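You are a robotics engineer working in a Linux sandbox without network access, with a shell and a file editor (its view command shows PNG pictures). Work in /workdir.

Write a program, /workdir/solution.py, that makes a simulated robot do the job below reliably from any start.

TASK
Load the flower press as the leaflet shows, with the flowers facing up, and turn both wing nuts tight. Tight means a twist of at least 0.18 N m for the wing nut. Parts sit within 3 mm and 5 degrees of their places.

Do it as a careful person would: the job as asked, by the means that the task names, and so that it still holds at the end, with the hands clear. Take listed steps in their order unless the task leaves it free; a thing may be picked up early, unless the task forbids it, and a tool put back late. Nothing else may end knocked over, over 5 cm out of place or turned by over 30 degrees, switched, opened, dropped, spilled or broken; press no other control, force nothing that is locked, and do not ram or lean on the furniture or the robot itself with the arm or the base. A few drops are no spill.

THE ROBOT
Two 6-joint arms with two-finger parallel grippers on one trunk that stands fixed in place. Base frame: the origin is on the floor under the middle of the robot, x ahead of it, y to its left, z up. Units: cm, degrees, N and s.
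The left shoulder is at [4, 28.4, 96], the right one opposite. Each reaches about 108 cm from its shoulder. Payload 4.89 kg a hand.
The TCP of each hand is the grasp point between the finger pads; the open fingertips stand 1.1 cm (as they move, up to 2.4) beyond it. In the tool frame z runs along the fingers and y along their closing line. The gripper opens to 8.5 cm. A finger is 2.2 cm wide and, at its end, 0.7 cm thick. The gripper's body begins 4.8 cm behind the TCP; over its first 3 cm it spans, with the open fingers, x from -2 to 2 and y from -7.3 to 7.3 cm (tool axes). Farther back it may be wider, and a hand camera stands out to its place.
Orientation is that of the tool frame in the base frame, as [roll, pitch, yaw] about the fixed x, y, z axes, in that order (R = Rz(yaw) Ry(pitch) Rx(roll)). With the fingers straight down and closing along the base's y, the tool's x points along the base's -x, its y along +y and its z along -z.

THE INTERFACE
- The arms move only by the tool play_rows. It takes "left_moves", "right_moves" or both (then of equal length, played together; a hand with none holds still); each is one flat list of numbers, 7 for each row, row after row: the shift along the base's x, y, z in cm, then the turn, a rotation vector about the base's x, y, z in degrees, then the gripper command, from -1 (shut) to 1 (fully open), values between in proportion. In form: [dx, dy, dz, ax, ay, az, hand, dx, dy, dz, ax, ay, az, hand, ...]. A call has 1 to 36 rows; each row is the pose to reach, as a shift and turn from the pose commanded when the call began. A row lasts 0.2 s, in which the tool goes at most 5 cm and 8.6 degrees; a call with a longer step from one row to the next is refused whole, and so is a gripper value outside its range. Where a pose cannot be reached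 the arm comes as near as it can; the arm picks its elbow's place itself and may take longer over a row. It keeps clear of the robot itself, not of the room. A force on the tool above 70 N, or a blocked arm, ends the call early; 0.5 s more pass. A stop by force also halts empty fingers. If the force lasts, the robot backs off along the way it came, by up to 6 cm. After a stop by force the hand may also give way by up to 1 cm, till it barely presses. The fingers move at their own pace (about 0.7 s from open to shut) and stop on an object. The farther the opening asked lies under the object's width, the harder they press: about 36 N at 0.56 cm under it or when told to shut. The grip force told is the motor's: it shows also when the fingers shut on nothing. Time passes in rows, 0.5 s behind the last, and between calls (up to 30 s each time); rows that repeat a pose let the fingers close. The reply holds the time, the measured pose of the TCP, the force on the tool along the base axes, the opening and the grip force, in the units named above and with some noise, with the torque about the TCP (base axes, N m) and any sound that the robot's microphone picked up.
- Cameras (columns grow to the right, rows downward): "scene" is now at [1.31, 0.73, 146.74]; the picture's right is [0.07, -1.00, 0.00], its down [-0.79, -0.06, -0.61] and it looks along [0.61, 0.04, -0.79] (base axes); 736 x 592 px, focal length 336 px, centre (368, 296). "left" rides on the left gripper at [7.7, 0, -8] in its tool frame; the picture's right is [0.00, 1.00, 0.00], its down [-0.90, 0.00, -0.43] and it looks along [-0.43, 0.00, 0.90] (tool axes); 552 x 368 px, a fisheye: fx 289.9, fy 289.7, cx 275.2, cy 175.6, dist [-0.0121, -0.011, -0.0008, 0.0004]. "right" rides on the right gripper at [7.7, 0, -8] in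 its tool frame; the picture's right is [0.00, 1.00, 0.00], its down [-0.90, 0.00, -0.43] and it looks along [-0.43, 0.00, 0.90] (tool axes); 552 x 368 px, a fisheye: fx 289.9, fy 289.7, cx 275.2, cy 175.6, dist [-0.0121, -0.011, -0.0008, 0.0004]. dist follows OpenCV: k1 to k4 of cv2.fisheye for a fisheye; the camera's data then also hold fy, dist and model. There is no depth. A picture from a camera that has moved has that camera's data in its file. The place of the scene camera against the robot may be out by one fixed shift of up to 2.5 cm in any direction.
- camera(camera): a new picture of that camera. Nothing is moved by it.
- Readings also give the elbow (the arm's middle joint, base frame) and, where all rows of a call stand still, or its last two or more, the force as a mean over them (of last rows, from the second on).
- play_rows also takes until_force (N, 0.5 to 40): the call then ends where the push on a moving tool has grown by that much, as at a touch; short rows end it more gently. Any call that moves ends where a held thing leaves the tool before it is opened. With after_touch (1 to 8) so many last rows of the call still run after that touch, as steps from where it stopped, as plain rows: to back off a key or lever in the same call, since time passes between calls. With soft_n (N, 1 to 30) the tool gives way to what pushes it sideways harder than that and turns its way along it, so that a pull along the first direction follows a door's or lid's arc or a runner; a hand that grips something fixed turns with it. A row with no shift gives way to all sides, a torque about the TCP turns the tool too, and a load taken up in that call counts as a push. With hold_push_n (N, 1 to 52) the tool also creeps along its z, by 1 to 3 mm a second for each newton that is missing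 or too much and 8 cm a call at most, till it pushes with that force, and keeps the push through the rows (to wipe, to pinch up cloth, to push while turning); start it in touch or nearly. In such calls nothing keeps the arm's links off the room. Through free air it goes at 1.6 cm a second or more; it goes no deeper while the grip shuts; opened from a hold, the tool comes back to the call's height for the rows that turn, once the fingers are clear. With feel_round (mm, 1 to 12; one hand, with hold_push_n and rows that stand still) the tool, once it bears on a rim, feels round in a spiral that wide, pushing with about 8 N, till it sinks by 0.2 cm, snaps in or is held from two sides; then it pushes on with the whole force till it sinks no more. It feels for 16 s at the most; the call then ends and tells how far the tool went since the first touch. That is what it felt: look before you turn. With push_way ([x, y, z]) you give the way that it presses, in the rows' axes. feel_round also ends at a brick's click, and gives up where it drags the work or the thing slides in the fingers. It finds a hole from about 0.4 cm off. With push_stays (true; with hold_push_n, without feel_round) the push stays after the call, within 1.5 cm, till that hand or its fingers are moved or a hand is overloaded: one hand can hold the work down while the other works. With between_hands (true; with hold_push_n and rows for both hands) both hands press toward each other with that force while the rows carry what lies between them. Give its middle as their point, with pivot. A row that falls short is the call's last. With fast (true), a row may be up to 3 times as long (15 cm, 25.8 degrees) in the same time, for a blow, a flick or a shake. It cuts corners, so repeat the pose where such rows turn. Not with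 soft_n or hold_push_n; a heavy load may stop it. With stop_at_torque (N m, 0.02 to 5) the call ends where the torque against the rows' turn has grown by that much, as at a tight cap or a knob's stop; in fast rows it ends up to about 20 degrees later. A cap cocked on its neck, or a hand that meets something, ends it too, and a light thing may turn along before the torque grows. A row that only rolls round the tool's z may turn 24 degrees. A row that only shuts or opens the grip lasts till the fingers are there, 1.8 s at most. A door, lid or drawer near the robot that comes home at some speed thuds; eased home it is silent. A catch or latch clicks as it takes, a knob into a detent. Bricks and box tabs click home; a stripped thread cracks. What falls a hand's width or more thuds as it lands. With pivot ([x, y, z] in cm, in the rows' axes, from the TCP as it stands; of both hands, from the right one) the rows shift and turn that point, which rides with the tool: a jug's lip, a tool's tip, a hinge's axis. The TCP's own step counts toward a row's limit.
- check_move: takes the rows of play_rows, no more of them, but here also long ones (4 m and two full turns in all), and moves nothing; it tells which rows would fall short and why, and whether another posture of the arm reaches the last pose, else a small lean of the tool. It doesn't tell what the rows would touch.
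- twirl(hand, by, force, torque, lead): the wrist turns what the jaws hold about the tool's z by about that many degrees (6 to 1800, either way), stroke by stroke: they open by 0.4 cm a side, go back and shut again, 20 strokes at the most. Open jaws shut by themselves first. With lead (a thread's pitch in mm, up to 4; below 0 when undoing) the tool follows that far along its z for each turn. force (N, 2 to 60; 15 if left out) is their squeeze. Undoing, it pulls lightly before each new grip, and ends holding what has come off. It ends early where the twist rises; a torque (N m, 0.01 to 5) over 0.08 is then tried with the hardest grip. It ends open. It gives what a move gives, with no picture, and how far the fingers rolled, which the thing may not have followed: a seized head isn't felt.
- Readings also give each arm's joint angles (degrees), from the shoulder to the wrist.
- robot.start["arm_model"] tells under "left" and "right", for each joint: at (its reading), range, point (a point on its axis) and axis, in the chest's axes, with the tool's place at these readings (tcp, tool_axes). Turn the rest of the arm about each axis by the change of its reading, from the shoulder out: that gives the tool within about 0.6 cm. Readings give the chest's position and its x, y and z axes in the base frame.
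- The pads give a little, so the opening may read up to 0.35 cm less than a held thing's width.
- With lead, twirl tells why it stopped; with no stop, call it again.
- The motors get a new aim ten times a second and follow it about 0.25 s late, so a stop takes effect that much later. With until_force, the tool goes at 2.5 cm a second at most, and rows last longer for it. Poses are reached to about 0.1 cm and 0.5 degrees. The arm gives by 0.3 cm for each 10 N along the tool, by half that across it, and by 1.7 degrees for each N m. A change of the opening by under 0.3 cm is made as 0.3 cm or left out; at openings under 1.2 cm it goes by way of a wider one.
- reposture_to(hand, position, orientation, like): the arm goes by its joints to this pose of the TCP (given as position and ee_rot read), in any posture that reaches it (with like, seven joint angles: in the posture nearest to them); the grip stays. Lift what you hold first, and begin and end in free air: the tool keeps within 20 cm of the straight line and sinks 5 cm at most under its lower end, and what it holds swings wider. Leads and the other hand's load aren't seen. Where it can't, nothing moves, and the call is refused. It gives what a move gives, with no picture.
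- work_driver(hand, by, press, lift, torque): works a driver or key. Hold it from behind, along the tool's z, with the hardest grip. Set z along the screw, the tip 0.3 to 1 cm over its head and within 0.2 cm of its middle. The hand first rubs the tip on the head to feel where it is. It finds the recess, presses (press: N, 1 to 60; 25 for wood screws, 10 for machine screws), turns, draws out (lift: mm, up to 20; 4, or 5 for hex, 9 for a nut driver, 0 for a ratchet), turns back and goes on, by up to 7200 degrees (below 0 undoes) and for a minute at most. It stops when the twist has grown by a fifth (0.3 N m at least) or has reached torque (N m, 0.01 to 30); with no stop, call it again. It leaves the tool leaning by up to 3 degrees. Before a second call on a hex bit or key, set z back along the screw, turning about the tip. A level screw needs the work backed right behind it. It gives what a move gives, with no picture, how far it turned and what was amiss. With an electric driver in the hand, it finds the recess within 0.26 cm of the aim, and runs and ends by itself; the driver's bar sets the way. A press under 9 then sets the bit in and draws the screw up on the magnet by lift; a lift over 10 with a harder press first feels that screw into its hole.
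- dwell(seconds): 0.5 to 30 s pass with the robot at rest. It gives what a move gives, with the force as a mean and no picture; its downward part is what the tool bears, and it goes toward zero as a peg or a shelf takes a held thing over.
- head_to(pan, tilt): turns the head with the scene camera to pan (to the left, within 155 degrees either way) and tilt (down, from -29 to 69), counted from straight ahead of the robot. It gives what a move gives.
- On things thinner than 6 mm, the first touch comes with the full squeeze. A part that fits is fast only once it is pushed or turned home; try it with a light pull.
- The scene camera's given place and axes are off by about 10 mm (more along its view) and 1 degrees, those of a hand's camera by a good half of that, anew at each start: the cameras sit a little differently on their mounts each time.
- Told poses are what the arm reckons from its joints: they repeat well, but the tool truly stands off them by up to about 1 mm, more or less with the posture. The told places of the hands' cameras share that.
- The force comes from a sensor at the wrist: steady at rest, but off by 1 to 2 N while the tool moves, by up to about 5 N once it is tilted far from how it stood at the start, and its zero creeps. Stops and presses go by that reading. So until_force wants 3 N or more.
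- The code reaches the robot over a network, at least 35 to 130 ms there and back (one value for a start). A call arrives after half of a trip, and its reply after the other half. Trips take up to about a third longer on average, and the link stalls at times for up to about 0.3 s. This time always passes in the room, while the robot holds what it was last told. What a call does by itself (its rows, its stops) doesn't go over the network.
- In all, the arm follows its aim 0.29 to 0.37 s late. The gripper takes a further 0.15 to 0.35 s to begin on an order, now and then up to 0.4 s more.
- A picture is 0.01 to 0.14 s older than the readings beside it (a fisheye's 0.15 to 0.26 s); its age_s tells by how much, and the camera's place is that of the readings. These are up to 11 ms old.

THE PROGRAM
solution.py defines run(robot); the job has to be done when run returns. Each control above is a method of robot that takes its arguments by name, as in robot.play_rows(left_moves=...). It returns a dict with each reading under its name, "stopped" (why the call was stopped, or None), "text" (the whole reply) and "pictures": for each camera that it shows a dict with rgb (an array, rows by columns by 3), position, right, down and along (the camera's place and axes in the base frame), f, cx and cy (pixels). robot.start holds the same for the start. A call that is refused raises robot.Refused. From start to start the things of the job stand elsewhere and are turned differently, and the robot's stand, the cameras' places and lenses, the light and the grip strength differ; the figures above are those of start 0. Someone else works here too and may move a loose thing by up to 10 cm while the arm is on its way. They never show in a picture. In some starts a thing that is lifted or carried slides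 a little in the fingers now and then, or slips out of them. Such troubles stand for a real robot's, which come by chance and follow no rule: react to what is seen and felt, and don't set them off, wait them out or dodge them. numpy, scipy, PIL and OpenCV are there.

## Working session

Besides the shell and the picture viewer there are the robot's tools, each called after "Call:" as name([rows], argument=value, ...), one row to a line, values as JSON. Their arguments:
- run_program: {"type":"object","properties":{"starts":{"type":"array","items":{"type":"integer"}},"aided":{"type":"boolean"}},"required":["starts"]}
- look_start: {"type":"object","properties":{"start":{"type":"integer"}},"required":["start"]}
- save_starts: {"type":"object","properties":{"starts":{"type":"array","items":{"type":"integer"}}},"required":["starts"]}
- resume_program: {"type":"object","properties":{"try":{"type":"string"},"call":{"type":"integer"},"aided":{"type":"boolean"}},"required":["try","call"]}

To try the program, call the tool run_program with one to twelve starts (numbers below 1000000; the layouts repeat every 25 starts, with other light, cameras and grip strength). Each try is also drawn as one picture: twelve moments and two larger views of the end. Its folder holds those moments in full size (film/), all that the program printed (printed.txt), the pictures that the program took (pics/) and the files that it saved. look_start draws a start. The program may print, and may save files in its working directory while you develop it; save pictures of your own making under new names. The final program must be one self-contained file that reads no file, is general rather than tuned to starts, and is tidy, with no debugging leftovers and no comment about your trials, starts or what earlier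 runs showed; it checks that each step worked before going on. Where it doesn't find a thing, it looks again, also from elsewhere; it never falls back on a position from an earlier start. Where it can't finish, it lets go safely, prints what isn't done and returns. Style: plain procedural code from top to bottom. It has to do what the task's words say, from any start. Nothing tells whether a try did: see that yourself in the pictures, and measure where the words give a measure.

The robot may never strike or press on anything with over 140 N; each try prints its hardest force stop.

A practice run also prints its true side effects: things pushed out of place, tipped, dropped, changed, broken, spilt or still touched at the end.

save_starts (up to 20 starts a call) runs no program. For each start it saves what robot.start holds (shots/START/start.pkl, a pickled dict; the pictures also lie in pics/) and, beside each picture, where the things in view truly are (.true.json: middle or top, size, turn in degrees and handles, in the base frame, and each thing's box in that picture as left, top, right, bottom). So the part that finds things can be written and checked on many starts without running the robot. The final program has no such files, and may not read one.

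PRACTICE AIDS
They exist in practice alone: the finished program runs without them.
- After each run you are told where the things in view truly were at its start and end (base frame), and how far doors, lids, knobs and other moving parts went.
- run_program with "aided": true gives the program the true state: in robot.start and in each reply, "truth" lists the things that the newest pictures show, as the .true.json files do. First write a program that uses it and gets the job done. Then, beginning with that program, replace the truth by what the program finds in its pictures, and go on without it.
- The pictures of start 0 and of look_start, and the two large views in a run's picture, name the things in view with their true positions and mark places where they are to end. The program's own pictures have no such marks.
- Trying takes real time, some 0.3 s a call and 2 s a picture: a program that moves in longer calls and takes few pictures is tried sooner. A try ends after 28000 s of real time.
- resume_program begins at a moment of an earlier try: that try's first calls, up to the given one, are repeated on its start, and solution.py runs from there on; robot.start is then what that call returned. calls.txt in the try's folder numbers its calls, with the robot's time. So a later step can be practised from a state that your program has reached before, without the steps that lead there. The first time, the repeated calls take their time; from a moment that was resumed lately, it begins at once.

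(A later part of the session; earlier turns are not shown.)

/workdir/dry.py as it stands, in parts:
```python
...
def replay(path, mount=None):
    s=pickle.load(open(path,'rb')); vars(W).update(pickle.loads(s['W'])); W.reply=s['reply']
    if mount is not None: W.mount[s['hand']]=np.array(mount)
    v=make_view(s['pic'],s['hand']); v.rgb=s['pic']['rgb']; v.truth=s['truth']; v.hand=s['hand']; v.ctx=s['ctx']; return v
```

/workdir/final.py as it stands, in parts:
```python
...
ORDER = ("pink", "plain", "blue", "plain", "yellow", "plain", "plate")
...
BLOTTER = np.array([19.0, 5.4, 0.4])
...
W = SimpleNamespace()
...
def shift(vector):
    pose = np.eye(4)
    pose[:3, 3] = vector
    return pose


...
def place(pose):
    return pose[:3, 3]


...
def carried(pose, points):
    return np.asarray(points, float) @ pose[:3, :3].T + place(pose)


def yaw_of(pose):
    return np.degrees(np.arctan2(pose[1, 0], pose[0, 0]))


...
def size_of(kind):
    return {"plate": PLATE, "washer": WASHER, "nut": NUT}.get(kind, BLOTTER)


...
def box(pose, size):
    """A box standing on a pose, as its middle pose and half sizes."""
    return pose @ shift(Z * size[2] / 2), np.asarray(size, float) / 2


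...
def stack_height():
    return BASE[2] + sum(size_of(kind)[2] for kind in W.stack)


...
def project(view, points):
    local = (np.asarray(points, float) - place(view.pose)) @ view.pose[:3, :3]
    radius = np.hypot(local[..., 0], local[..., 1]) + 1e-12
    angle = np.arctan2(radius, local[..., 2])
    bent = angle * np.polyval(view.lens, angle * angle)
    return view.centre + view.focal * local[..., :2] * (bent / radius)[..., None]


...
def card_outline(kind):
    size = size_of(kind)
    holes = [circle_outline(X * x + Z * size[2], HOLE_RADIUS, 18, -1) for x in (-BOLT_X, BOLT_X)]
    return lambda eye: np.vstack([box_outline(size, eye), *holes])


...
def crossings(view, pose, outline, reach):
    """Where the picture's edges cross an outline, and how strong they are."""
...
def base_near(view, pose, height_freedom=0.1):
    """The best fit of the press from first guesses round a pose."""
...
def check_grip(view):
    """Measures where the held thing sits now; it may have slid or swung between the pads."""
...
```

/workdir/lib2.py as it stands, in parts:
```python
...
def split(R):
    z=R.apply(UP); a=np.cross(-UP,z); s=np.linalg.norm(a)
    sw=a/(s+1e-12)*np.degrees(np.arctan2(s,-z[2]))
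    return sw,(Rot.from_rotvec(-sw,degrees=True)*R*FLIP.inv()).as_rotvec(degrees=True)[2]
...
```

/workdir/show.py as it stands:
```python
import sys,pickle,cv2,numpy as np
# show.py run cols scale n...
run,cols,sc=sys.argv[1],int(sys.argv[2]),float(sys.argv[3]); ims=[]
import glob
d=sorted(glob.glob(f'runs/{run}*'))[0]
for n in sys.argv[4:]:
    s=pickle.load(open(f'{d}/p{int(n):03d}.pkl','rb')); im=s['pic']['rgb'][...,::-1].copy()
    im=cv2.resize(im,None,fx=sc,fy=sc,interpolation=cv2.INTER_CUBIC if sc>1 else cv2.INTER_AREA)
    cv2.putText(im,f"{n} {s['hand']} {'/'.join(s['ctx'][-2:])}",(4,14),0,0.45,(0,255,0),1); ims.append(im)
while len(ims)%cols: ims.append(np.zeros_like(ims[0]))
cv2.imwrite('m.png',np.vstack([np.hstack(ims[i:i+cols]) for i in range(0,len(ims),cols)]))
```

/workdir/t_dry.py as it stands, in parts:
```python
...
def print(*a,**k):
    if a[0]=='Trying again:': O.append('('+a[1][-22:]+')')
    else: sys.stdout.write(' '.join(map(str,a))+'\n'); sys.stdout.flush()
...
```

```bash
cd /workdir; sed -n '117,124p;173,179p' runs/032_start106/trace.txt | cut -c1-260; grep -n "washer" runs/032_start103/printed.txt | cut -c1-170;  grep -n "washer" runs/032_start10[25]/trace.txt | grep until | cut -c1-260
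```

```text
117 1.1s 336.9 load_layer/take [('left_moves', 3)] [41.79, 16.95, 79.53] [-180.0, -0.1, -45.1] [0.4, -0.3, 0.0] [0.05, 0.07, 0.02] 7.25 0.0 
118 2.2s 339.5 load_layer/take [('left_moves', 9), ('until_force', 4)] [41.77, 16.93, 77.54] [-180.0, -0.1, -45.1] [0.5, -0.5, 0.1] [0.07, 0.08, 0.02] 7.25 0.0 
119 8.0s 341.7 load_layer/take [('left_moves', 4)] [41.77, 16.94, 77.56] [-180.0, -0.1, -45.1] [0.5, -0.4, 0.2] [0.06, 0.07, 0.03] 5.4 31.1 
120 4.1s 343.1 load_layer/take [('left_moves', 3)] [41.74, 16.93, 80.56] [-180.0, -0.1, -45.1] [0.9, -0.3, -0.5] [0.06, 0.13, -0.01] 5.4 30.4 
121 3.0s 344.6 thread_card/sight_base [('left_moves', 22)] [43.76, 16.45, 85.04] [179.8, 0.0, -60.9] [0.6, -0.4, 0.0] [0.04, 0.09, 0.0] 4.49 0.0 stopped in row 5 (left hand): the held thing left the tool; 
122 1.3s 346.1 recover [('left_moves', 3)] [43.78, 16.45, 85.05] [179.8, -0.1, -60.9] [0.6, -0.4, -0.1] [0.04, 0.1, 0.01] 4.49 0.1 
123 1.6s 348.0 recover [('left_moves', 4)] [43.78, 16.45, 85.05] [179.8, -0.1, -60.9] [0.5, -0.5, -0.1] [0.06, 0.08, 0.02] 7.2 0.1 
124 1.5s 349.6 recover [('left_moves', 4)] [43.79, 16.41, 89.02] [179.8, -0.1, -60.9] [0.9, -0.3, -0.1] [0.05, 0.14, -0.01] 7.2 0.1 
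173 1.8s 467.9 load_layer/take [('left_moves', 3)] [93.67, 0.57, 79.49] [-179.8, -19.8, -44.9] [-0.4, -0.8, -1.6] [0.08, -0.09, 0.06] 7.25 0.1 
174 2.4s 470.5 load_layer/take [('left_moves', 9), ('until_force', 4)] [93.68, 0.58, 77.55] [-179.8, -19.8, -44.9] [-0.4, -0.7, -1.0] [0.1, -0.06, 0.07] 7.25 0.0 
175 9.9s 472.5 load_layer/take [('left_moves', 4)] [93.68, 0.58, 77.57] [-179.8, -19.8, -44.9] [-1.9, 0.5, 2.8] [0.15, -0.13, 0.12] 5.4 38.0 
176 4.0s 473.9 load_layer/take [('left_moves', 3)] [93.67, 0.6, 80.53] [-179.8, -19.8, -44.9] [-0.4, -0.8, -2.1] [0.07, -0.1, 0.05] 5.4 37.6 
177 4.4s 475.7 load_layer/set_down [('left_moves', 26)] [88.13, 3.17, 84.88] [-173.8, -13.8, -68.2] [0.0, -0.8, -0.8] [0.14, -0.01, 0.03] 4.56 0.0 stopped in row 6 (left hand): the held thing left the tool; 
178 1.2s 477.1 recover [('left_moves', 3)] [88.11, 3.16, 84.91] [-173.9, -13.7, -68.2] [0.1, -1.0, -1.0] [0.15, -0.02, 0.03] 4.56 0.0 
179 1.7s 479.1 recover [('left_moves', 4)] [88.11, 3.16, 84.91] [-173.9, -13.7, -68.2] [0.0, -1.1, -0.9] [0.17, -0.01, 0.04] 7.28 0.0 
42:[193 p50] find_small [('washer', [76.0, -30.8, 75.6]), ('nut', [72.7, -14.6, 74.7]), ('nut', [75.0, -7.3, 74.7])]
43:[197 p52] sight_washer right True [75.97, -30.73, 75.71] y0.00 t0.0 T[76.0, -30.7, 75.9] y-45.0 t0
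44:[202 p52] take right washer w2.05 f28.9 tilt 0 q[-2.0, 41.0, 0.0, 85.0, 126.0, 90.0, 21.0]
45:[204 p53] check_grip washer d[-0.09, -0.02, 0.0] [0.0, 0.1, -0.0] world [73.95, 0.63, 83.76] y-24.00 t0.8 T[73.9, 0.6, 83.9] y-46.0 t0
46:[210 p53] thread_washer done T[65.9, -4.6, 80.5] y134.0 t0
47:[214 p55] sight_washer right True [65.88, -4.6, 80.37] y0.00 t0.0 T[65.9, -4.6, 80.5] y134.0 t0
48:[214 p55] fit_washer -1 -> True at 510.2
49:[223 p59] find_small [('nut', [72.7, -14.6, 74.7]), ('nut', [75.0, -7.3, 74.7]), ('washer', [81.4, -36.5, 75.5])]
50:[228 p61] sight_washer right True [81.64, -36.39, 75.68] y0.00 t0.0 T[81.7, -36.4, 75.9] y-45.0 t0
51:[233 p61] take right washer w2.0 f27.6 tilt 0 q[-6.0, 47.0, 0.0, 74.0, 120.0, 90.0, 17.0]
52:[235 p62] check_grip washer d[-0.1, -0.01, 0.0] [0.0, 0.1, -0.0] world [73.95, 0.65, 83.76] y-23.80 t0.6 T[73.9, 0.7, 84.0] y-46.0 t0
53:[242 p63] check_grip washer d[0.04, 0.02, 0.0] [-0.0, 0.0, 0.0] world [64.12, 4.95, 83.8] y156.20 t0.3 T[64.2, 4.9, 84.0] y134.0 t0
54:[249 p64] check_grip washer d[-0.01, 0.0, 0.0] [0.0, 0.0, -0.0] world [64.16, 4.93, 83.75] y156.70 t0.2 T[64.3, 4.9, 84.0] y134.0 t1
55:[255 p65] check_grip washer d[-0.0, 0.0, 0.0] [-0.0, 0.0, 0.0] world [64.13, 4.91, 83.74] y156.70 t0.2 T[64.2, 4.9, 83.9] y134.0 t1
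56:[261 p66] check_grip washer d[-0.0, 0.0, 0.0] [0.0, 0.0, 0.0] world [64.09, 4.89, 83.76] y156.70 t0.2 T[64.2, 4.9, 84.0] y134.0 t1
57:[267 p66] thread_washer done T[72.2, 10.1, 80.5] y134.0 t0
58:[271 p68] sight_washer right True [72.19, 10.09, 80.39] y0.00 t0.0 T[72.2, 10.1, 80.5] y134.0 t0
59:[271 p68] fit_washer 1 -> True at 621.5
runs/032_start102/trace.txt:214:214 2.5s 536.4 fit_washer/take [('right_moves', 9), ('until_force', 4)] [76.1, -23.65, 77.67] [179.8, 0.0, -158.2] [0.5, 0.4, 0.3] [-0.04, 0.08, 0.03] 3.18 0.1 
runs/032_start102/trace.txt:222:222 6.4s 552.6 fit_washer/thread_washer [('right_moves', 11), ('until_force', 6)] [71.74, -1.87, 82.85] [-179.7, 0.0, -69.5] [0.6, -0.3, 0.1] [0.05, 0.1, 0.02] 2.03 21.7 
runs/032_start102/trace.txt:235:235 2.1s 579.0 fit_washer/take [('right_moves', 9), ('until_force', 4)] [81.64, -29.35, 77.76] [179.9, -14.2, -158.0] [1.4, -0.6, 0.8] [0.11, 0.2, -0.01] 3.15 0.0 
runs/032_start102/trace.txt:243:243 16.6s 600.2 fit_washer/thread_washer [('right_moves', 10), ('until_force', 6)] [86.84, 3.72, 83.23] [180.0, -14.2, 50.5] [-1.3, 0.1, 3.6] [-0.07, -0.01, -0.01] 2.03 21.5 
runs/032_start102/trace.txt:249:249 12.4s 613.9 fit_washer/thread_washer [('right_moves', 10), ('until_force', 6)] [86.86, 3.7, 83.03] [-179.8, -14.1, 50.3] [-1.0, 0.6, 0.1] [-0.04, -0.08, -0.02] 2.03 21.7 
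runs/032_start105/trace.txt:213:213 2.5s 518.3 fit_washer/take [('left_moves', 9), ('until_force', 4)] [72.48, -5.95, 77.76] [179.9, 0.0, 157.3] [0.5, 0.0, 0.5] [0.0, 0.05, -0.01] 3.25 0.1 
runs/032_start105/trace.txt:221:221 11.7s 536.8 fit_washer/thread_washer [('left_moves', 12), ('until_force', 6)] [72.3, 21.37, 82.86] [-179.9, 0.1, 35.2] [0.0, -0.1, 0.1] [0.01, -0.01, -0.02] 2.01 38.8 
runs/032_start105/trace.txt:235:235 2.1s 566.1 fit_washer/take [('left_moves', 9), ('until_force', 4)] [78.16, -11.63, 77.72] [-179.9, -0.2, 157.3] [0.3, 0.0, 0.7] [0.01, 0.02, -0.02] 3.19 0.0 
runs/032_start105/trace.txt:243:243 12.5s 584.0 fit_washer/thread_washer [('left_moves', 12), ('until_force', 6)] [63.13, 34.43, 83.17] [179.8, 0.0, 35.2] [0.6, 0.4, 0.4] [-0.08, 0.07, -0.02] 2.01 38.7 stopped in row 10 (left hand): the force on the tool chang
runs/032_start105/trace.txt:249:249 13.4s 594.0 fit_washer/thread_washer [('left_moves', 12), ('until_force', 6)] [63.12, 34.38, 82.86] [-179.9, -0.1, 35.2] [0.6, 0.3, 0.4] [-0.04, 0.07, -0.02] 2.01 38.5 stopped in row 12 (left hand): the force on the tool cha
```

```bash
cd /workdir; sed -n '263,277p' runs/032_start106/trace.txt | cut -c1-240; echo; sed -n '238,267p' runs/032_start103/trace.txt | cut -c1-240 | grep "until\|moves', 3)"; python show.py 032_start106 2 1.4 63 64 65 35
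```

```text
263 5.9s 667.4 fit_washer/take [('right_moves', 3)] [81.66, -22.28, 80.69] [-179.7, -0.2, -157.9] [0.0, 0.7, 0.2] [-0.09, 0.02, 0.01] 1.99 39.2 
264 14.7s 672.9 thread_washer/sight_base [('right_moves', 23)] [74.13, 9.01, 85.7] [-179.7, -0.2, 60.6] [-0.2, -0.1, 0.3] [0.01, -0.03, 0.02] 1.99 38.7 
265 1.5s None thread_washer/sight_base [('camera', 'right')] None None None None None None 
266 4.9s 675.2 fit_washer/thread_washer [('right_moves', 7)] [69.77, 17.56, 85.18] [-179.9, -0.1, 60.6] [-0.1, 0.3, 0.6] [-0.05, -0.02, 0.02] 1.99 39.0 
267 2.9s 676.6 fit_washer/thread_washer [('right_moves', 3)] [69.75, 17.56, 83.64] [-179.9, -0.1, 60.6] [0.1, 0.3, 0.6] [-0.05, 0.02, 0.02] 1.99 39.1 
268 16.8s 679.5 fit_washer/thread_washer [('right_moves', 11), ('until_force', 6)] [69.76, 17.56, 83.11] [-179.9, 0.0, 60.6] [-0.2, 0.3, 0.9] [-0.08, -0.01, 0.04] 1.99 39.1 stopped in row 11 (right hand): the force on the tool change
269 7.2s 681.3 fit_washer/thread_washer [('right_moves', 5)] [69.75, 17.57, 85.65] [-179.9, 0.0, 60.5] [0.1, 0.6, 0.1] [-0.08, 0.02, 0.03] 1.99 38.9 
270 4.4s 683.5 thread_washer/sight_base [('right_moves', 7)] [74.13, 8.98, 85.71] [-179.9, 0.0, 60.6] [-0.6, 1.1, 0.4] [-0.16, -0.09, 0.02] 1.99 38.7 
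271 1.3s None thread_washer/sight_base [('camera', 'right')] None None None None None None 
272 4.6s 685.9 fit_washer/thread_washer [('right_moves', 7)] [69.76, 17.56, 85.18] [-179.9, -0.1, 60.6] [0.0, 0.4, 0.1] [-0.04, 0.0, 0.02] 1.99 38.8 
273 2.9s 687.3 fit_washer/thread_washer [('right_moves', 3)] [69.8, 17.56, 83.67] [-179.9, 0.0, 60.6] [-0.1, 0.7, 0.6] [-0.1, -0.01, 0.02] 1.99 38.7 
274 12.1s 690.3 fit_washer/thread_washer [('right_moves', 11), ('until_force', 6)] [69.8, 17.58, 82.88] [-179.9, 0.0, 60.6] [-0.6, 0.1, 2.7] [-0.08, -0.03, 0.02] 1.99 38.3 
275 8.8s 692.3 fit_washer/thread_washer [('right_moves', 4)] [69.8, 17.54, 82.79] [-179.9, -0.1, 60.5] [-0.4, 0.9, 0.7] [-0.13, -0.06, 0.02] 3.19 0.0 
276 1.8s 693.9 fit_washer/thread_washer [('right_moves', 4)] [69.79, 17.57, 86.75] [-179.9, 0.0, 60.6] [-0.6, 0.7, 0.4] [-0.1, -0.08, 0.02] 3.19 0.0 
277 2.8s 696.7 fit_washer/sight_washer [('right_moves', 5)] [69.53, 17.04, 86.3] [-179.9, 0.0, 60.5] [-0.2, 0.4, 0.0] [-0.06, -0.02, 0.02] 8.52 0.1 

238 2.6s 563.7 fit_washer/thread_washer [('right_moves', 3)] [72.32, 10.13, 83.68] [179.8, -0.5, -23.8] [0.2, -0.1, 0.5] [0.01, 0.03, 0.05] 2.0 26.9 
239 12.7s 566.4 fit_washer/thread_washer [('right_moves', 11), ('until_force', 6)] [72.33, 10.13, 83.06] [179.8, -0.4, -23.8] [-0.6, -0.1, 1.2] [0.03, -0.05, 0.05] 2.0 27.8 stopped in row 11 (right hand): the force on the tool change
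244 2.6s 574.1 fit_washer/thread_washer [('right_moves', 3)] [72.31, 10.08, 83.78] [179.8, -0.1, -23.8] [-1.2, 1.1, -0.2] [-0.17, -0.16, 0.06] 2.0 28.0 
245 2.9s 575.4 fit_washer/thread_washer [('right_moves', 3)] [72.31, 10.08, 83.67] [-179.8, 0.1, -23.3] [-1.0, 0.8, 0.3] [-0.13, -0.15, 0.03] 2.0 27.7 
246 12.4s 578.3 fit_washer/thread_washer [('right_moves', 11), ('until_force', 6)] [72.32, 10.11, 83.05] [-179.7, 0.1, -23.3] [-1.5, -0.3, 5.8] [-0.03, -0.02, 0.04] 2.0 27.8 
251 2.7s 586.0 fit_washer/thread_washer [('right_moves', 3)] [72.35, 10.26, 83.67] [-179.8, 0.1, -23.3] [-0.4, 0.5, 0.4] [-0.06, -0.05, 0.03] 2.0 27.6 
252 12.0s 588.7 fit_washer/thread_washer [('right_moves', 11), ('until_force', 6)] [72.36, 10.28, 83.2] [-179.8, 0.1, -23.3] [-0.1, 0.6, 0.0] [-0.09, -0.04, 0.04] 2.0 27.1 stopped in row 11 (right hand): the force on the tool change
257 2.5s 596.3 fit_washer/thread_washer [('right_moves', 3)] [72.25, 9.93, 83.73] [-179.8, 0.1, -23.3] [-0.8, 0.6, 0.2] [-0.09, -0.11, 0.03] 2.0 27.5 
258 13.1s 599.3 fit_washer/thread_washer [('right_moves', 11), ('until_force', 6)] [72.25, 10.0, 83.09] [-179.6, 0.1, -23.3] [-1.0, 0.7, 4.3] [-0.02, -0.12, 0.02] 2.0 27.4 
263 3.4s 606.9 fit_washer/thread_washer [('right_moves', 3)] [72.22, 10.15, 83.68] [-179.8, 0.1, -23.3] [-0.9, 0.3, 0.5] [-0.05, -0.13, 0.03] 2.0 27.1 
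264 2.9s 608.2 fit_washer/thread_washer [('right_moves', 3)] [72.22, 10.16, 83.69] [-179.8, 0.1, -23.8] [-0.5, 0.6, 0.6] [-0.07, -0.08, 0.03] 2.0 27.4 
265 9.1s 611.2 fit_washer/thread_washer [('right_moves', 11), ('until_force', 6)] [72.23, 10.17, 82.83] [-179.8, 0.1, -23.8] [-0.2, 0.5, 0.0] [-0.06, -0.05, 0.04] 2.0 27.5 
```

View /workdir/m.png

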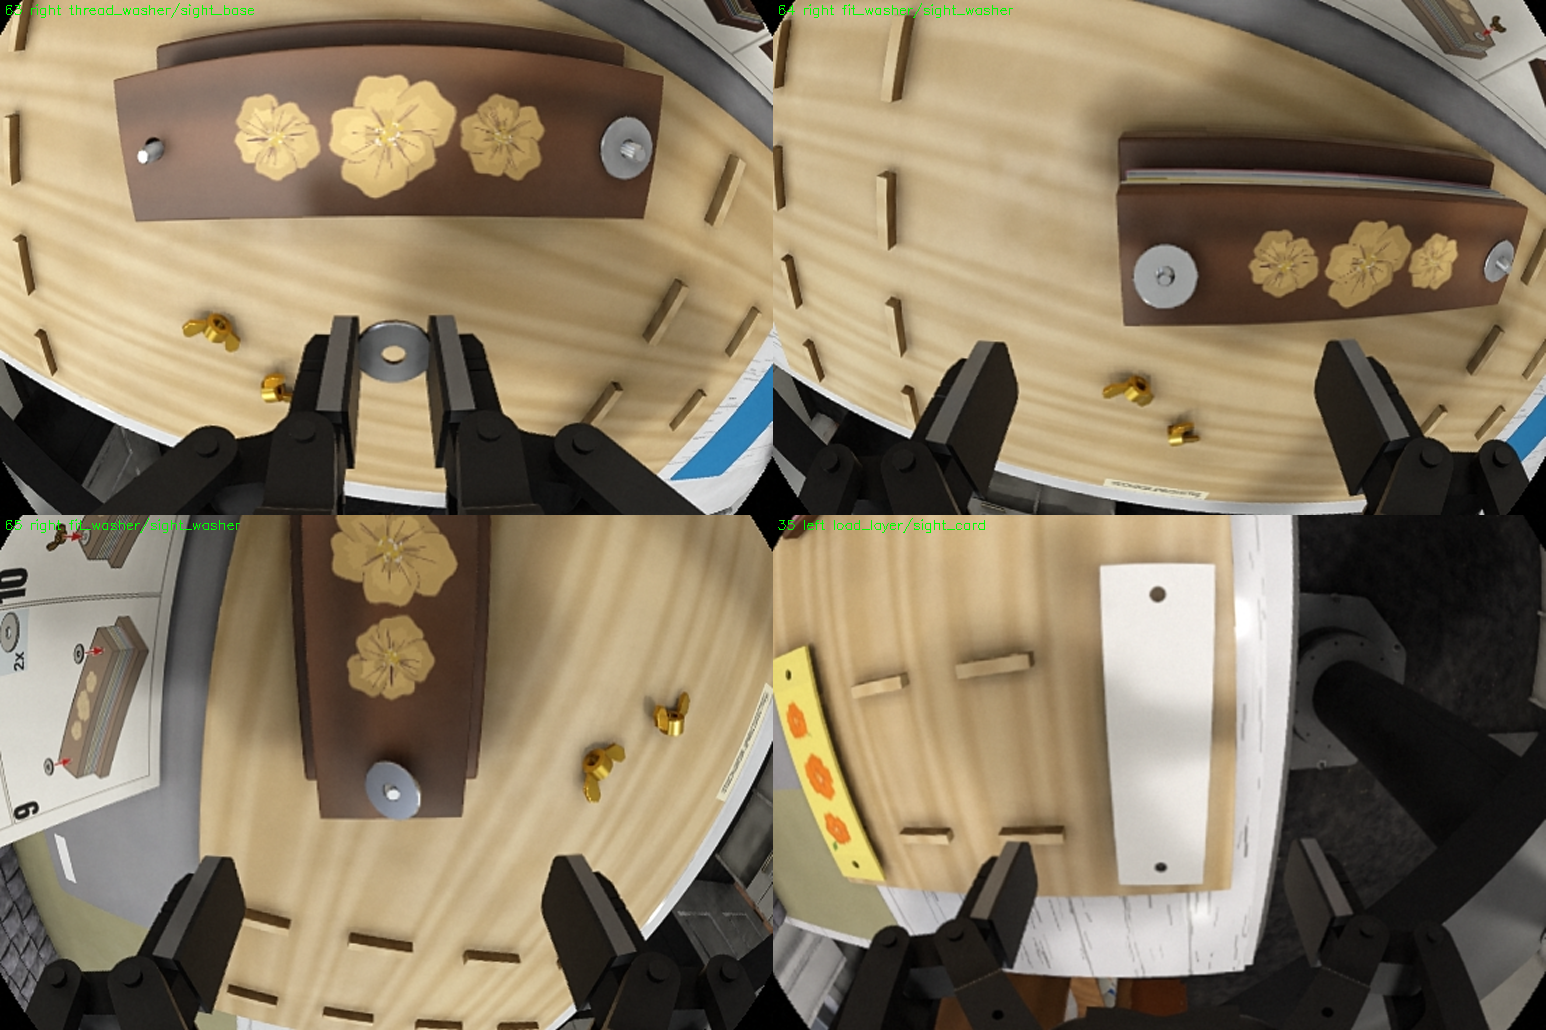

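```bash
cd /workdir; grep -h "check_grip [pby]" runs/032_*/printed.txt | cut -c1-150 | awk '{print}' | sed 's/check_grip//' | head -100; cat > t_o.py <<'E'
exec(open('dry.py').read())
import glob
ims=[]
for a in sys.argv[1:]:
    run,n=a.split(':'); f=glob.glob(f'runs/*_start{run}/p{int(n):03d}.pkl'); f=sorted(f)[-1]; v=replay(f); K=1.5
    im=cv2.resize(v.rgb[...,::-1],None,fx=K,fy=K,interpolation=cv2.INTER_CUBIC)
    def draw(p,o):
        e=crossings(v,p,o,0.12)
        for a,b in zip(project(v,carried(p,e.points)),e.pixels):
            cv2.circle(im,tuple(int(t) for t in (b+.5)*K),1,(0,0,255),-1); cv2.circle(im,tuple(int(t) for t in (a+.5)*K),1,(0,255,0),-1)
    p,q=base_near(v,W.base); print(a,'base',place(p).round(2),round(yaw_of(p),2),q,place(W.base).round(2))
    v.covers=[] if W.held is None else [box(v.tool @ W.held.grip @ shift(-Z * 0.2), size_of(W.held.kind) + 0.4)]
    if W.stack: draw(p,top_outline); v.covers+=[box(p, (*BLOTTER[:2] + .4, stack_height() - 0.05))]
    draw(p,base_outline); v.covers=[]
    if W.held is not None and W.held.kind in ORDER:
        check_grip(v); draw(v.tool@W.held.grip,card_outline(W.held.kind))
    ims.append(im)
while len(ims)%2: ims.append(ims[0]*0)
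cv2.imwrite('m.png',np.vstack([np.hstack(ims[i:i+2]) for i in range(0,len(ims),2)]))
E
python t_o.py 106:36 106:40 110:34 110:37
```

```text
[52 p20]  pink d[0.05, -0.04, -0.58] [-0.0, -3.6, 0.4] world [74.06, 7.85, 84.71] y-17.37 t3.5 T[74.1, 7.8, 84.4] y-17.0 t0
[57 p21]  pink d[-0.01, -0.02, 0.03] [-0.2, -1.0, 0.2] world [68.29, 9.62, 80.17] y73.14 t1.0 T[68.2, 9.6, 80.0] y74.0 t3
[71 p24]  plain d[0.07, 0.01, -0.08] [-0.0, -0.2, 0.3] world [74.19, 7.89, 84.15] y163.39 t0.4 T[74.2, 7.8, 84.4] y164.0 t0
[76 p25]  plain d[-0.02, -0.02, -0.01] [-0.0, 0.1, 0.1] world [68.27, 9.71, 80.28] y73.03 t0.4 T[68.2, 9.6, 80.5] y73.0 t0
[91 p28]  blue d[-0.0, -0.0, 0.0] [-0.0, -0.2, -0.1] world [74.24, 7.81, 84.06] y-16.58 t0.3 T[74.2, 7.8, 84.2] y-17.0 t0
[95 p29]  blue d[0.01, 0.0, -0.05] [0.0, 0.3, 0.1] world [68.19, 9.61, 80.31] y73.35 t0.3 T[68.2, 9.6, 80.4] y73.0 t0
[110 p32]  plain d[0.04, 0.01, -0.14] [-0.0, -0.1, -0.1] world [74.14, 7.81, 84.22] y-16.64 t0.4 T[74.1, 7.7, 84.4] y-16.0 t0
[115 p33]  plain d[-0.02, -0.09, -0.32] [-0.1, -2.2, 0.6] world [68.28, 9.69, 80.57] y72.82 t2.1 T[68.1, 9.7, 80.4] y74.0 t1
[129 p36]  yellow d[0.07, 0.01, -0.06] [-0.0, -0.2, 0.0] world [74.22, 7.77, 84.18] y-16.63 t0.2 T[74.2, 7.7, 84.4] y-16.0 t0
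[133 p37]  yellow d[-0.03, -0.0, 0.01] [-0.0, 0.2, 0.1] world [68.23, 9.73, 80.26] y72.95 t0.1 T[68.2, 9.7, 80.5] y73.0 t0
[147 p40]  plain d[0.09, 0.02, -0.02] [-0.0, 0.1, -0.1] world [76.53, 7.18, 83.15] y-16.40 t16.2 T[76.5, 7.1, 83.4] y-16.0 t16
[151 p41]  plain d[-0.01, -0.02, -0.01] [0.0, -0.1, 0.1] world [68.25, 9.68, 80.33] y73.13 t0.3 T[68.2, 9.7, 80.5] y74.0 t1
[166 p44]  plate d[-0.03, -0.0, -0.08] [-0.0, 0.0, -0.0] world [74.32, 7.86, 83.78] y-16.49 t0.3 T[74.3, 7.8, 84.4] y-17.0 t1
[170 p45]  plate d[0.19, -0.0, -0.04] [-0.0, -0.6, 0.0] world [68.14, 9.39, 80.31] y73.38 t0.6 T[68.2, 9.6, 80.9] y73.0 t0
[52 p20]  pink d[0.03, -0.03, -0.07] [-0.0, -0.2, 0.2] world [81.34, -5.0, 84.13] y-69.80 t0.3 T[81.4, -5.0, 84.2] y-69.0 t0
[56 p21]  pink d[-0.0, 0.01, -0.05] [-0.0, -0.1, -0.1] world [79.22, 0.94, 80.28] y20.30 t0.2 T[79.2, 1.0, 80.4] y21.0 t0
[70 p24]  plain d[0.03, -0.02, -0.07] [-0.0, -0.2, -0.1] world [81.33, -5.05, 84.14] y-69.24 t0.2 T[81.4, -5.1, 84.3] y-69.0 t0
[74 p25]  plain d[0.01, 0.01, -0.07] [-0.0, 0.2, -0.0] world [79.22, 0.92, 80.31] y20.09 t0.3 T[79.2, 1.0, 80.4] y20.0 t1
[89 p28]  blue d[0.04, -0.03, 0.01] [-0.0, -0.0, 0.1] world [81.35, -5.0, 84.07] y-69.65 t0.2 T[81.4, -5.0, 84.3] y-69.0 t0
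[96 p29]  blue d[-0.02, -0.0, 0.0] [-0.0, -0.5, -0.0] world [77.13, 6.85, 84.08] y110.09 t0.4 T[77.1, 6.9, 84.3] y110.0 t0
[100 p30]  blue d[0.01, 0.01, -0.11] [-0.0, 0.0, 0.1] world [79.26, 0.83, 80.32] y20.38 t0.2 T[79.3, 0.9, 80.5] y21.0 t0
[116 p33]  plain d[0.03, -0.02, -0.06] [-0.0, -0.2, -0.1] world [81.35, -5.08, 84.17] y-69.87 t0.2 T[81.4, -5.1, 84.3] y-70.0 t1
[120 p34]  plain d[0.01, 0.01, -0.07] [-0.0, 0.0, 0.1] world [79.29, 0.91, 80.37] y20.06 t0.1 T[79.3, 1.0, 80.4] y20.0 t0
[135 p37]  yellow d[0.01, -0.02, -0.06] [-0.0, -0.6, 0.1] world [81.42, -5.04, 84.13] y-69.41 t0.7 T[81.4, -5.1, 84.3] y-69.0 t0
[139 p38]  yellow d[-0.02, 0.01, -0.02] [-0.0, 0.3, 0.0] world [79.29, 0.94, 80.29] y20.29 t0.5 T[79.3, 1.0, 80.4] y21.0 t1
[170 p42]  plain d[0.02, -0.03, -0.07] [0.0, -0.3, -0.1] world [77.11, 6.87, 84.14] y110.72 t0.3 T[77.0, 6.9, 84.2] y111.0 t0
[174 p43]  plain d[0.04, 0.01, -0.05] [-0.0, 0.3, 0.2] world [79.25, 0.9, 80.27] y20.46 t0.2 T[79.3, 0.9, 80.3] y21.0 t0
[189 p46]  plate d[0.24, -0.03, -0.05] [0.0, -1.1, 0.0] world [81.4, -4.79, 83.72] y-69.54 t0.7 T[81.5, -5.0, 84.3] y-69.0 t0
[195 p47]  plate d[-0.27, -0.0, 0.04] [0.0, -0.7, -0.0] world [77.08, 6.83, 83.65] y109.97 t1.3 T[77.1, 6.8, 84.3] y110.0 t1
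[200 p48]  plate d[0.08, 0.01, 0.05] [-0.0, 0.1, 0.0] world [79.21, 0.83, 80.18] y20.16 t0.2 T[79.3, 0.9, 80.9] y20.0 t1
[52 p20]  pink d[0.05, 0.01, -0.13] [-0.0, -0.5, 0.2] world [63.41, 5.47, 84.21] y-23.97 t0.5 T[63.4, 5.5, 84.4] y-24.0 t0
[57 p21]  pink d[-0.0, -0.04, -0.05] [-0.0, 0.0, 0.0] world [68.98, 2.79, 80.34] y66.49 t0.3 T[69.0, 2.7, 80.5] y67.0 t1
[72 p24]  plain d[0.01, 0.01, -0.09] [-0.0, -0.6, 0.1] world [63.25, 5.31, 84.14] y-23.92 t0.6 T[63.2, 5.3, 84.4] y-24.0 t0
[77 p25]  plain d[0.0, -0.03, -0.11] [-0.0, 0.2, 0.1] world [69.05, 2.8, 80.4] y66.41 t0.2 T[69.1, 2.7, 80.5] y67.0 t0
[91 p28]  blue d[0.02, -0.02, -0.07] [-0.0, -0.2, -0.0] world [74.77, 0.28, 84.13] y-23.89 t0.2 T[74.9, 0.3, 84.3] y-24.0 t0
[95 p29]  blue d[0.05, 0.1, -0.48] [0.0, -3.4, -0.7] world [68.88, 2.8, 80.77] y67.02 t3.2 T[69.0, 2.8, 80.5] y66.0 t1
[98 p30]  blue d[-0.04, -0.1, 0.48] [-0.0, 3.4, 0.7] world [74.74, 0.26, 84.18] y-23.49 t0.1 T[74.8, 0.2, 84.4] y-23.0 t0
[102 p31]  blue d[0.06, 0.05, -0.28] [0.0, -1.8, -0.2] world [68.95, 2.8, 80.56] y66.54 t2.1 T[69.1, 2.9, 80.5] y66.0 t0
[116 p34]  plain d[0.03, 0.01, -0.06] [-0.0, -0.4, 0.1] world [63.33, 5.22, 84.13] y-23.92 t0.5 T[63.3, 5.2, 84.3] y-24.0 t0
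[121 p35]  plain d[0.01, -0.03, -0.11] [-0.0, 0.3, 0.1] world [69.06, 2.77, 80.42] y66.51 t0.2 T[69.1, 2.7, 80.5] y67.0 t0
[136 p38]  yellow d[0.03, 0.03, -0.06] [-0.0, -1.0, 0.2] world [63.25, 5.34, 84.13] y-23.97 t1.0 T[63.2, 5.4, 84.3] y-24.0 t0
[142 p39]  yellow d[0.01, -0.05, -0.28] [-0.0, -1.0, -0.0] world [69.03, 2.73, 80.52] y66.44 t1.3 T[69.1, 2.7, 80.5] y67.0 t0
[156 p42]  plain d[0.05, -0.02, 0.12] [-0.1, 0.0, -0.3] world [74.73, 0.19, 83.67] y-23.49 t16.1 T[74.8, 0.2, 83.9] y-23.0 t16
[161 p43]  plain d[0.02, 0.02, 0.02] [-0.0, 0.0, -0.0] world [69.03, 2.8, 80.22] y66.55 t0.4 T[69.1, 2.8, 80.4] y67.0 t0
[176 p46]  plate d[0.21, -0.03, 0.02] [0.0, -1.1, -0.2] world [74.57, 0.22, 83.72] y-23.79 t1.0 T[74.8, 0.1, 84.3] y-24.0 t0
[182 p47]  plate d[-0.25, 0.01, 0.06] [-0.0, -0.4, 0.0] world [74.79, 0.2, 83.65] y-23.40 t1.0 T[74.8, 0.2, 84.3] y-23.0 t1
[186 p48]  plate d[0.05, 0.01, -0.02] [0.0, -0.3, 0.0] world [68.99, 2.78, 80.25] y66.18 t0.2 T[69.0, 2.8, 80.9] y66.0 t1
[53 p20]  pink d[-0.0, 0.0, -0.05] [0.0, -0.1, -0.1] world [62.47, 24.26, 84.12] y35.76 t0.1 T[62.5, 24.2, 84.3] y36.0 t1
[57 p21]  pink d[0.01, 0.01, -0.58] [0.0, -5.2, -0.1] world [67.69, 27.88, 80.84] y125.23 t5.0 T[67.7, 27.8, 80.4] y125.0 t1
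[60 p22]  pink d[-0.01, -0.01, 0.58] [-0.0, 5.2, 0.1] world [62.52, 24.24, 84.14] y35.35 t0.2 T[62.5, 24.2, 84.3] y35.0 t1
[64 p23]  pink d[0.0, -0.03, -0.45] [-0.0, -3.7, 0.2] world [67.69, 27.83, 80.72] y124.91 t3.7 T[67.7, 27.8, 80.4] y125.0 t0
[67 p24]  pink d[-0.0, 0.03, 0.44] [0.0, 3.6, -0.2] world [62.6, 24.28, 84.14] y35.35 t0.0 T[62.5, 24.2, 84.3] y35.0 t1
[71 p25]  pink d[-0.01, -0.03, -0.3] [-0.0, -1.8, 0.2] world [67.64, 27.94, 80.61] y124.95 t1.9 T[67.7, 27.9, 80.5] y125.0 t1
[85 p28]  plain d[0.02, 0.01, -0.1] [0.0, -0.1, 0.1] world [62.52, 24.25, 84.2] y-144.99 t0.2 T[62.5, 24.2, 84.4] y-145.0 t0
[90 p29]  plain d[0.0, 0.01, -0.44] [-0.0, -2.7, -0.0] world [67.69, 27.8, 80.71] y125.12 t2.6 T[67.7, 27.8, 80.5] y125.0 t0
[94 p30]  plain d[-0.0, -0.01, 0.43] [-0.0, 2.7, -0.0] world [62.52, 24.21, 84.19] y-144.67 t0.2 T[62.5, 24.2, 84.4] y-145.0 t0
[99 p31]  plain d[0.01, -0.0, -0.05] [0.0, 0.4, 0.1] world [67.69, 27.81, 80.33] y125.09 t0.4 T[67.7, 27.8, 80.5] y125.0 t0
[114 p34]  blue d[0.0, 0.01, 0.2] [-0.0, 0.4, 0.1] world [62.48, 24.18, 83.88] y-144.88 t0.4 T[62.4, 24.1, 84.0] y-145.0 t1
[119 p35]  blue d[0.02, 0.0, -0.02] [0.0, 0.6, 0.1] world [67.73, 27.82, 80.32] y124.81 t0.6 T[67.7, 27.8, 80.5] y125.0 t1
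[134 p38]  plain d[0.05, 0.02, 0.11] [0.0, -0.3, -0.0] world [62.53, 24.23, 83.82] y-144.79 t7.5 T[62.5, 24.2, 84.0] y-145.0 t8
[139 p39]  plain d[-0.01, -0.01, -0.05] [0.0, 0.3, 0.2] world [67.71, 27.84, 80.36] y124.73 t0.1 T[67.7, 27.8, 80.5] y125.0 t0
[154 p42]  yellow d[0.02, 0.02, -0.09] [0.0, -0.4, -0.0] world [62.52, 24.24, 84.18] y-144.59 t0.6 T[62.5, 24.2, 84.4] y-145.0 t0
[159 p43]  yellow d[0.01, 0.0, -0.26] [-0.0, -1.2, 0.1] world [67.66, 27.83, 80.53] y125.11 t1.4 T[67.6, 27.8, 80.5] y125.0 t0
[174 p46]  plain d[-0.01, 0.01, -0.02] [0.0, -0.2, 0.3] world [62.48, 24.23, 84.08] y34.92 t0.2 T[62.5, 24.2, 84.3] y35.0 t0
[178 p47]  plain d[0.04, 0.0, -0.02] [0.0, 0.1, 0.1] world [67.64, 27.81, 80.31] y124.96 t0.2 T[67.6, 27.8, 80.5] y125.0 t0
[192 p50]  plate d[0.14, 0.02, -0.04] [-0.0, -0.8, 0.1] world [62.57, 24.24, 83.74] y-144.96 t0.7 T[62.4, 24.2, 84.4] y-145.0 t0
[197 p51]  plate d[-0.15, 0.01, -0.07] [-0.0, 0.8, 0.1] world [67.59, 27.91, 80.34] y125.11 t0.7 T[67.6, 27.9, 80.9] y125.0 t1
[59 p22]  pink d[0.05, -0.01, 0.29] [-0.0, 1.7, 0.1] world [73.69, 8.14, 83.75] y-119.62 t1.5 T[73.7, 8.1, 84.0] y-119.0 t2
[64 p23]  pink d[0.0, 0.02, -0.0] [0.0, 0.2, 0.0] world [76.75, 13.61, 80.2] y150.37 t0.1 T[76.7, 13.6, 80.4] y151.0 t0
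[79 p26]  plain d[-0.0, 0.02, -0.55] [0.0, -4.0, -0.3] world [73.6, 8.1, 84.58] y-119.50 t3.7 T[73.6, 8.1, 84.4] y-120.0 t0
[86 p27]  plain d[0.01, -0.02, 0.09] [0.0, 1.8, 0.1] world [76.76, 13.62, 80.14] y150.67 t1.9 T[76.8, 13.6, 80.1] y151.0 t4
[101 p30]  blue d[0.07, 0.01, 0.03] [0.0, -0.4, 0.2] world [73.64, 8.16, 83.9] y-119.54 t7.6 T[73.6, 8.1, 84.1] y-119.0 t8
[106 p31]  blue d[0.02, 0.0, -0.02] [-0.0, 0.2, -0.1] world [76.69, 13.65, 80.28] y-29.47 t0.2 T[76.7, 13.6, 80.5] y-29.0 t1
[138 p36]  plain d[-0.03, -0.01, -0.25] [0.0, -2.0, -0.1] world [73.56, 8.12, 84.28] y60.75 t1.7 T[73.6, 8.1, 84.3] y61.0 t0
[143 p37]  plain d[0.01, 0.02, -0.14] [0.0, -0.6, -0.0] world [76.76, 13.59, 80.31] y-29.63 t0.6 T[76.8, 13.6, 80.3] y-30.0 t2
[158 p40]  yellow d[0.05, 0.0, -0.4] [-0.0, -2.8, 0.1] world [73.77, 8.16, 84.42] y-119.72 t2.5 T[73.7, 8.2, 84.4] y-120.0 t0
[162 p41]  yellow d[0.01, -0.02, 0.04] [-0.0, 1.4, 0.1] world [76.75, 13.58, 80.16] y-29.57 t1.4 T[76.8, 13.6, 80.2] y-29.0 t3
[194 p46]  plain d[0.18, -0.0, -0.11] [-0.0, -0.4, 0.0] world [73.66, 8.28, 83.89] y-119.18 t15.7 T[73.5, 8.1, 84.1] y-119.0 t16
[200 p47]  plain d[-0.18, 0.01, 0.04] [-0.0, 0.2, -0.1] world [73.59, 8.22, 83.85] y-119.09 t16.5 T[73.6, 8.2, 84.1] y-119.0 t17
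[204 p48]  plain d[0.04, -0.02, -0.0] [0.0, 0.1, 0.0] world [76.67, 13.64, 80.22] y-29.40 t0.4 T[76.7, 13.7, 80.5] y-29.0 t1
[220 p51]  plate d[-0.01, 0.01, 0.04] [-0.0, 0.0, -0.2] world [73.61, 8.13, 83.72] y-119.04 t0.2 T[73.6, 8.1, 84.4] y-119.0 t0
[225 p52]  plate d[0.02, -0.02, 0.33] [0.0, 1.9, 0.2] world [76.78, 13.61, 79.88] y-29.35 t1.8 T[76.8, 13.6, 80.5] y-29.0 t2
[58 p22]  pink d[0.01, 0.01, -0.05] [0.0, -0.1, 0.1] world [80.07, 5.2, 84.19] y-134.92 t0.4 T[80.1, 5.2, 84.3] y-135.0 t0
[63 p23]  pink d[-0.01, -0.0, -0.01] [0.0, -0.1, -0.1] world [75.53, 0.74, 80.3] y135.08 t0.1 T[75.6, 0.7, 80.4] y135.0 t0
[79 p26]  plain d[0.01, 0.01, -0.03] [0.0, -0.4, 0.0] world [79.97, 5.21, 84.14] y-134.82 t0.4 T[80.0, 5.2, 84.3] y-135.0 t1
[83 p27]  plain d[-0.0, -0.01, -0.06] [0.0, 0.2, -0.0] world [75.61, 0.74, 80.37] y135.31 t0.3 T[75.7, 0.7, 80.5] y135.0 t0
[97 p30]  blue d[0.05, 0.04, -0.05] [-0.0, -0.5, -0.1] world [71.29, -3.67, 84.02] y-134.44 t7.6 T[71.2, -3.7, 84.2] y-135.0 t8
[102 p31]  blue d[0.14, -0.02, -0.06] [0.0, 0.0, 0.1] world [75.79, 0.65, 80.31] y135.17 t0.1 T[75.7, 0.8, 80.4] y135.0 t0
[138 p37]  plain d[-0.03, 0.0, -0.08] [0.0, -0.4, 0.0] world [80.02, 5.24, 84.17] y-134.30 t0.7 T[80.1, 5.2, 84.3] y-134.0 t1
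[142 p38]  plain d[0.02, -0.01, -0.07] [0.0, 0.3, -0.0] world [75.66, 0.74, 80.32] y135.23 t0.4 T[75.7, 0.7, 80.4] y135.0 t0
[156 p41]  yellow d[-0.03, 0.04, -0.05] [-0.0, -0.5, -0.1] world [71.31, -3.91, 84.15] y-134.43 t0.6 T[71.3, -3.9, 84.3] y-135.0 t1
[161 p42]  yellow d[0.0, -0.01, -0.02] [-0.0, 0.4, 0.1] world [75.66, 0.7, 80.28] y135.31 t0.4 T[75.7, 0.7, 80.4] y135.0 t1
[191 p46]  plain d[-0.01, 0.02, -0.11] [-0.0, -0.2, 0.1] world [71.19, -3.77, 84.19] y-134.84 t0.4 T[71.2, -3.8, 84.3] y-135.0 t0
[196 p47]  plain d[0.02, -0.01, 0.01] [0.0, 0.2, 0.1] world [75.65, 0.72, 80.28] y135.26 t0.2 T[75.7, 0.7, 80.4] y135.0 t0
[212 p50]  plate d[0.0, 0.02, -0.05] [-0.0, -0.3, -0.2] world [71.17, -3.76, 83.83] y-134.71 t0.4 T[71.2, -3.8, 84.4] y-135.0 t0
[217 p51]  plate d[-0.01, -0.01, 0.03] [-0.0, 0.2, 0.1] world [75.68, 0.72, 80.27] y134.84 t0.1 T[75.7, 0.7, 80.9] y135.0 t0
106:36 base [76.72 13.64 74.9 ] 150.6 0.8888888888888888 [76.68 13.65 74.93]
106:40 base [76.76 13.63 74.92] 150.62 0.9861111111111112 [76.74 13.62 74.93]
110:34 base [75.59  0.73 75.  ] 135.16 0.47058823529411764 [75.59  0.72 74.99]
110:37 base [75.6   0.74 74.98] 135.23 0.5588235294117647 [75.59  0.74 74.99]
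```

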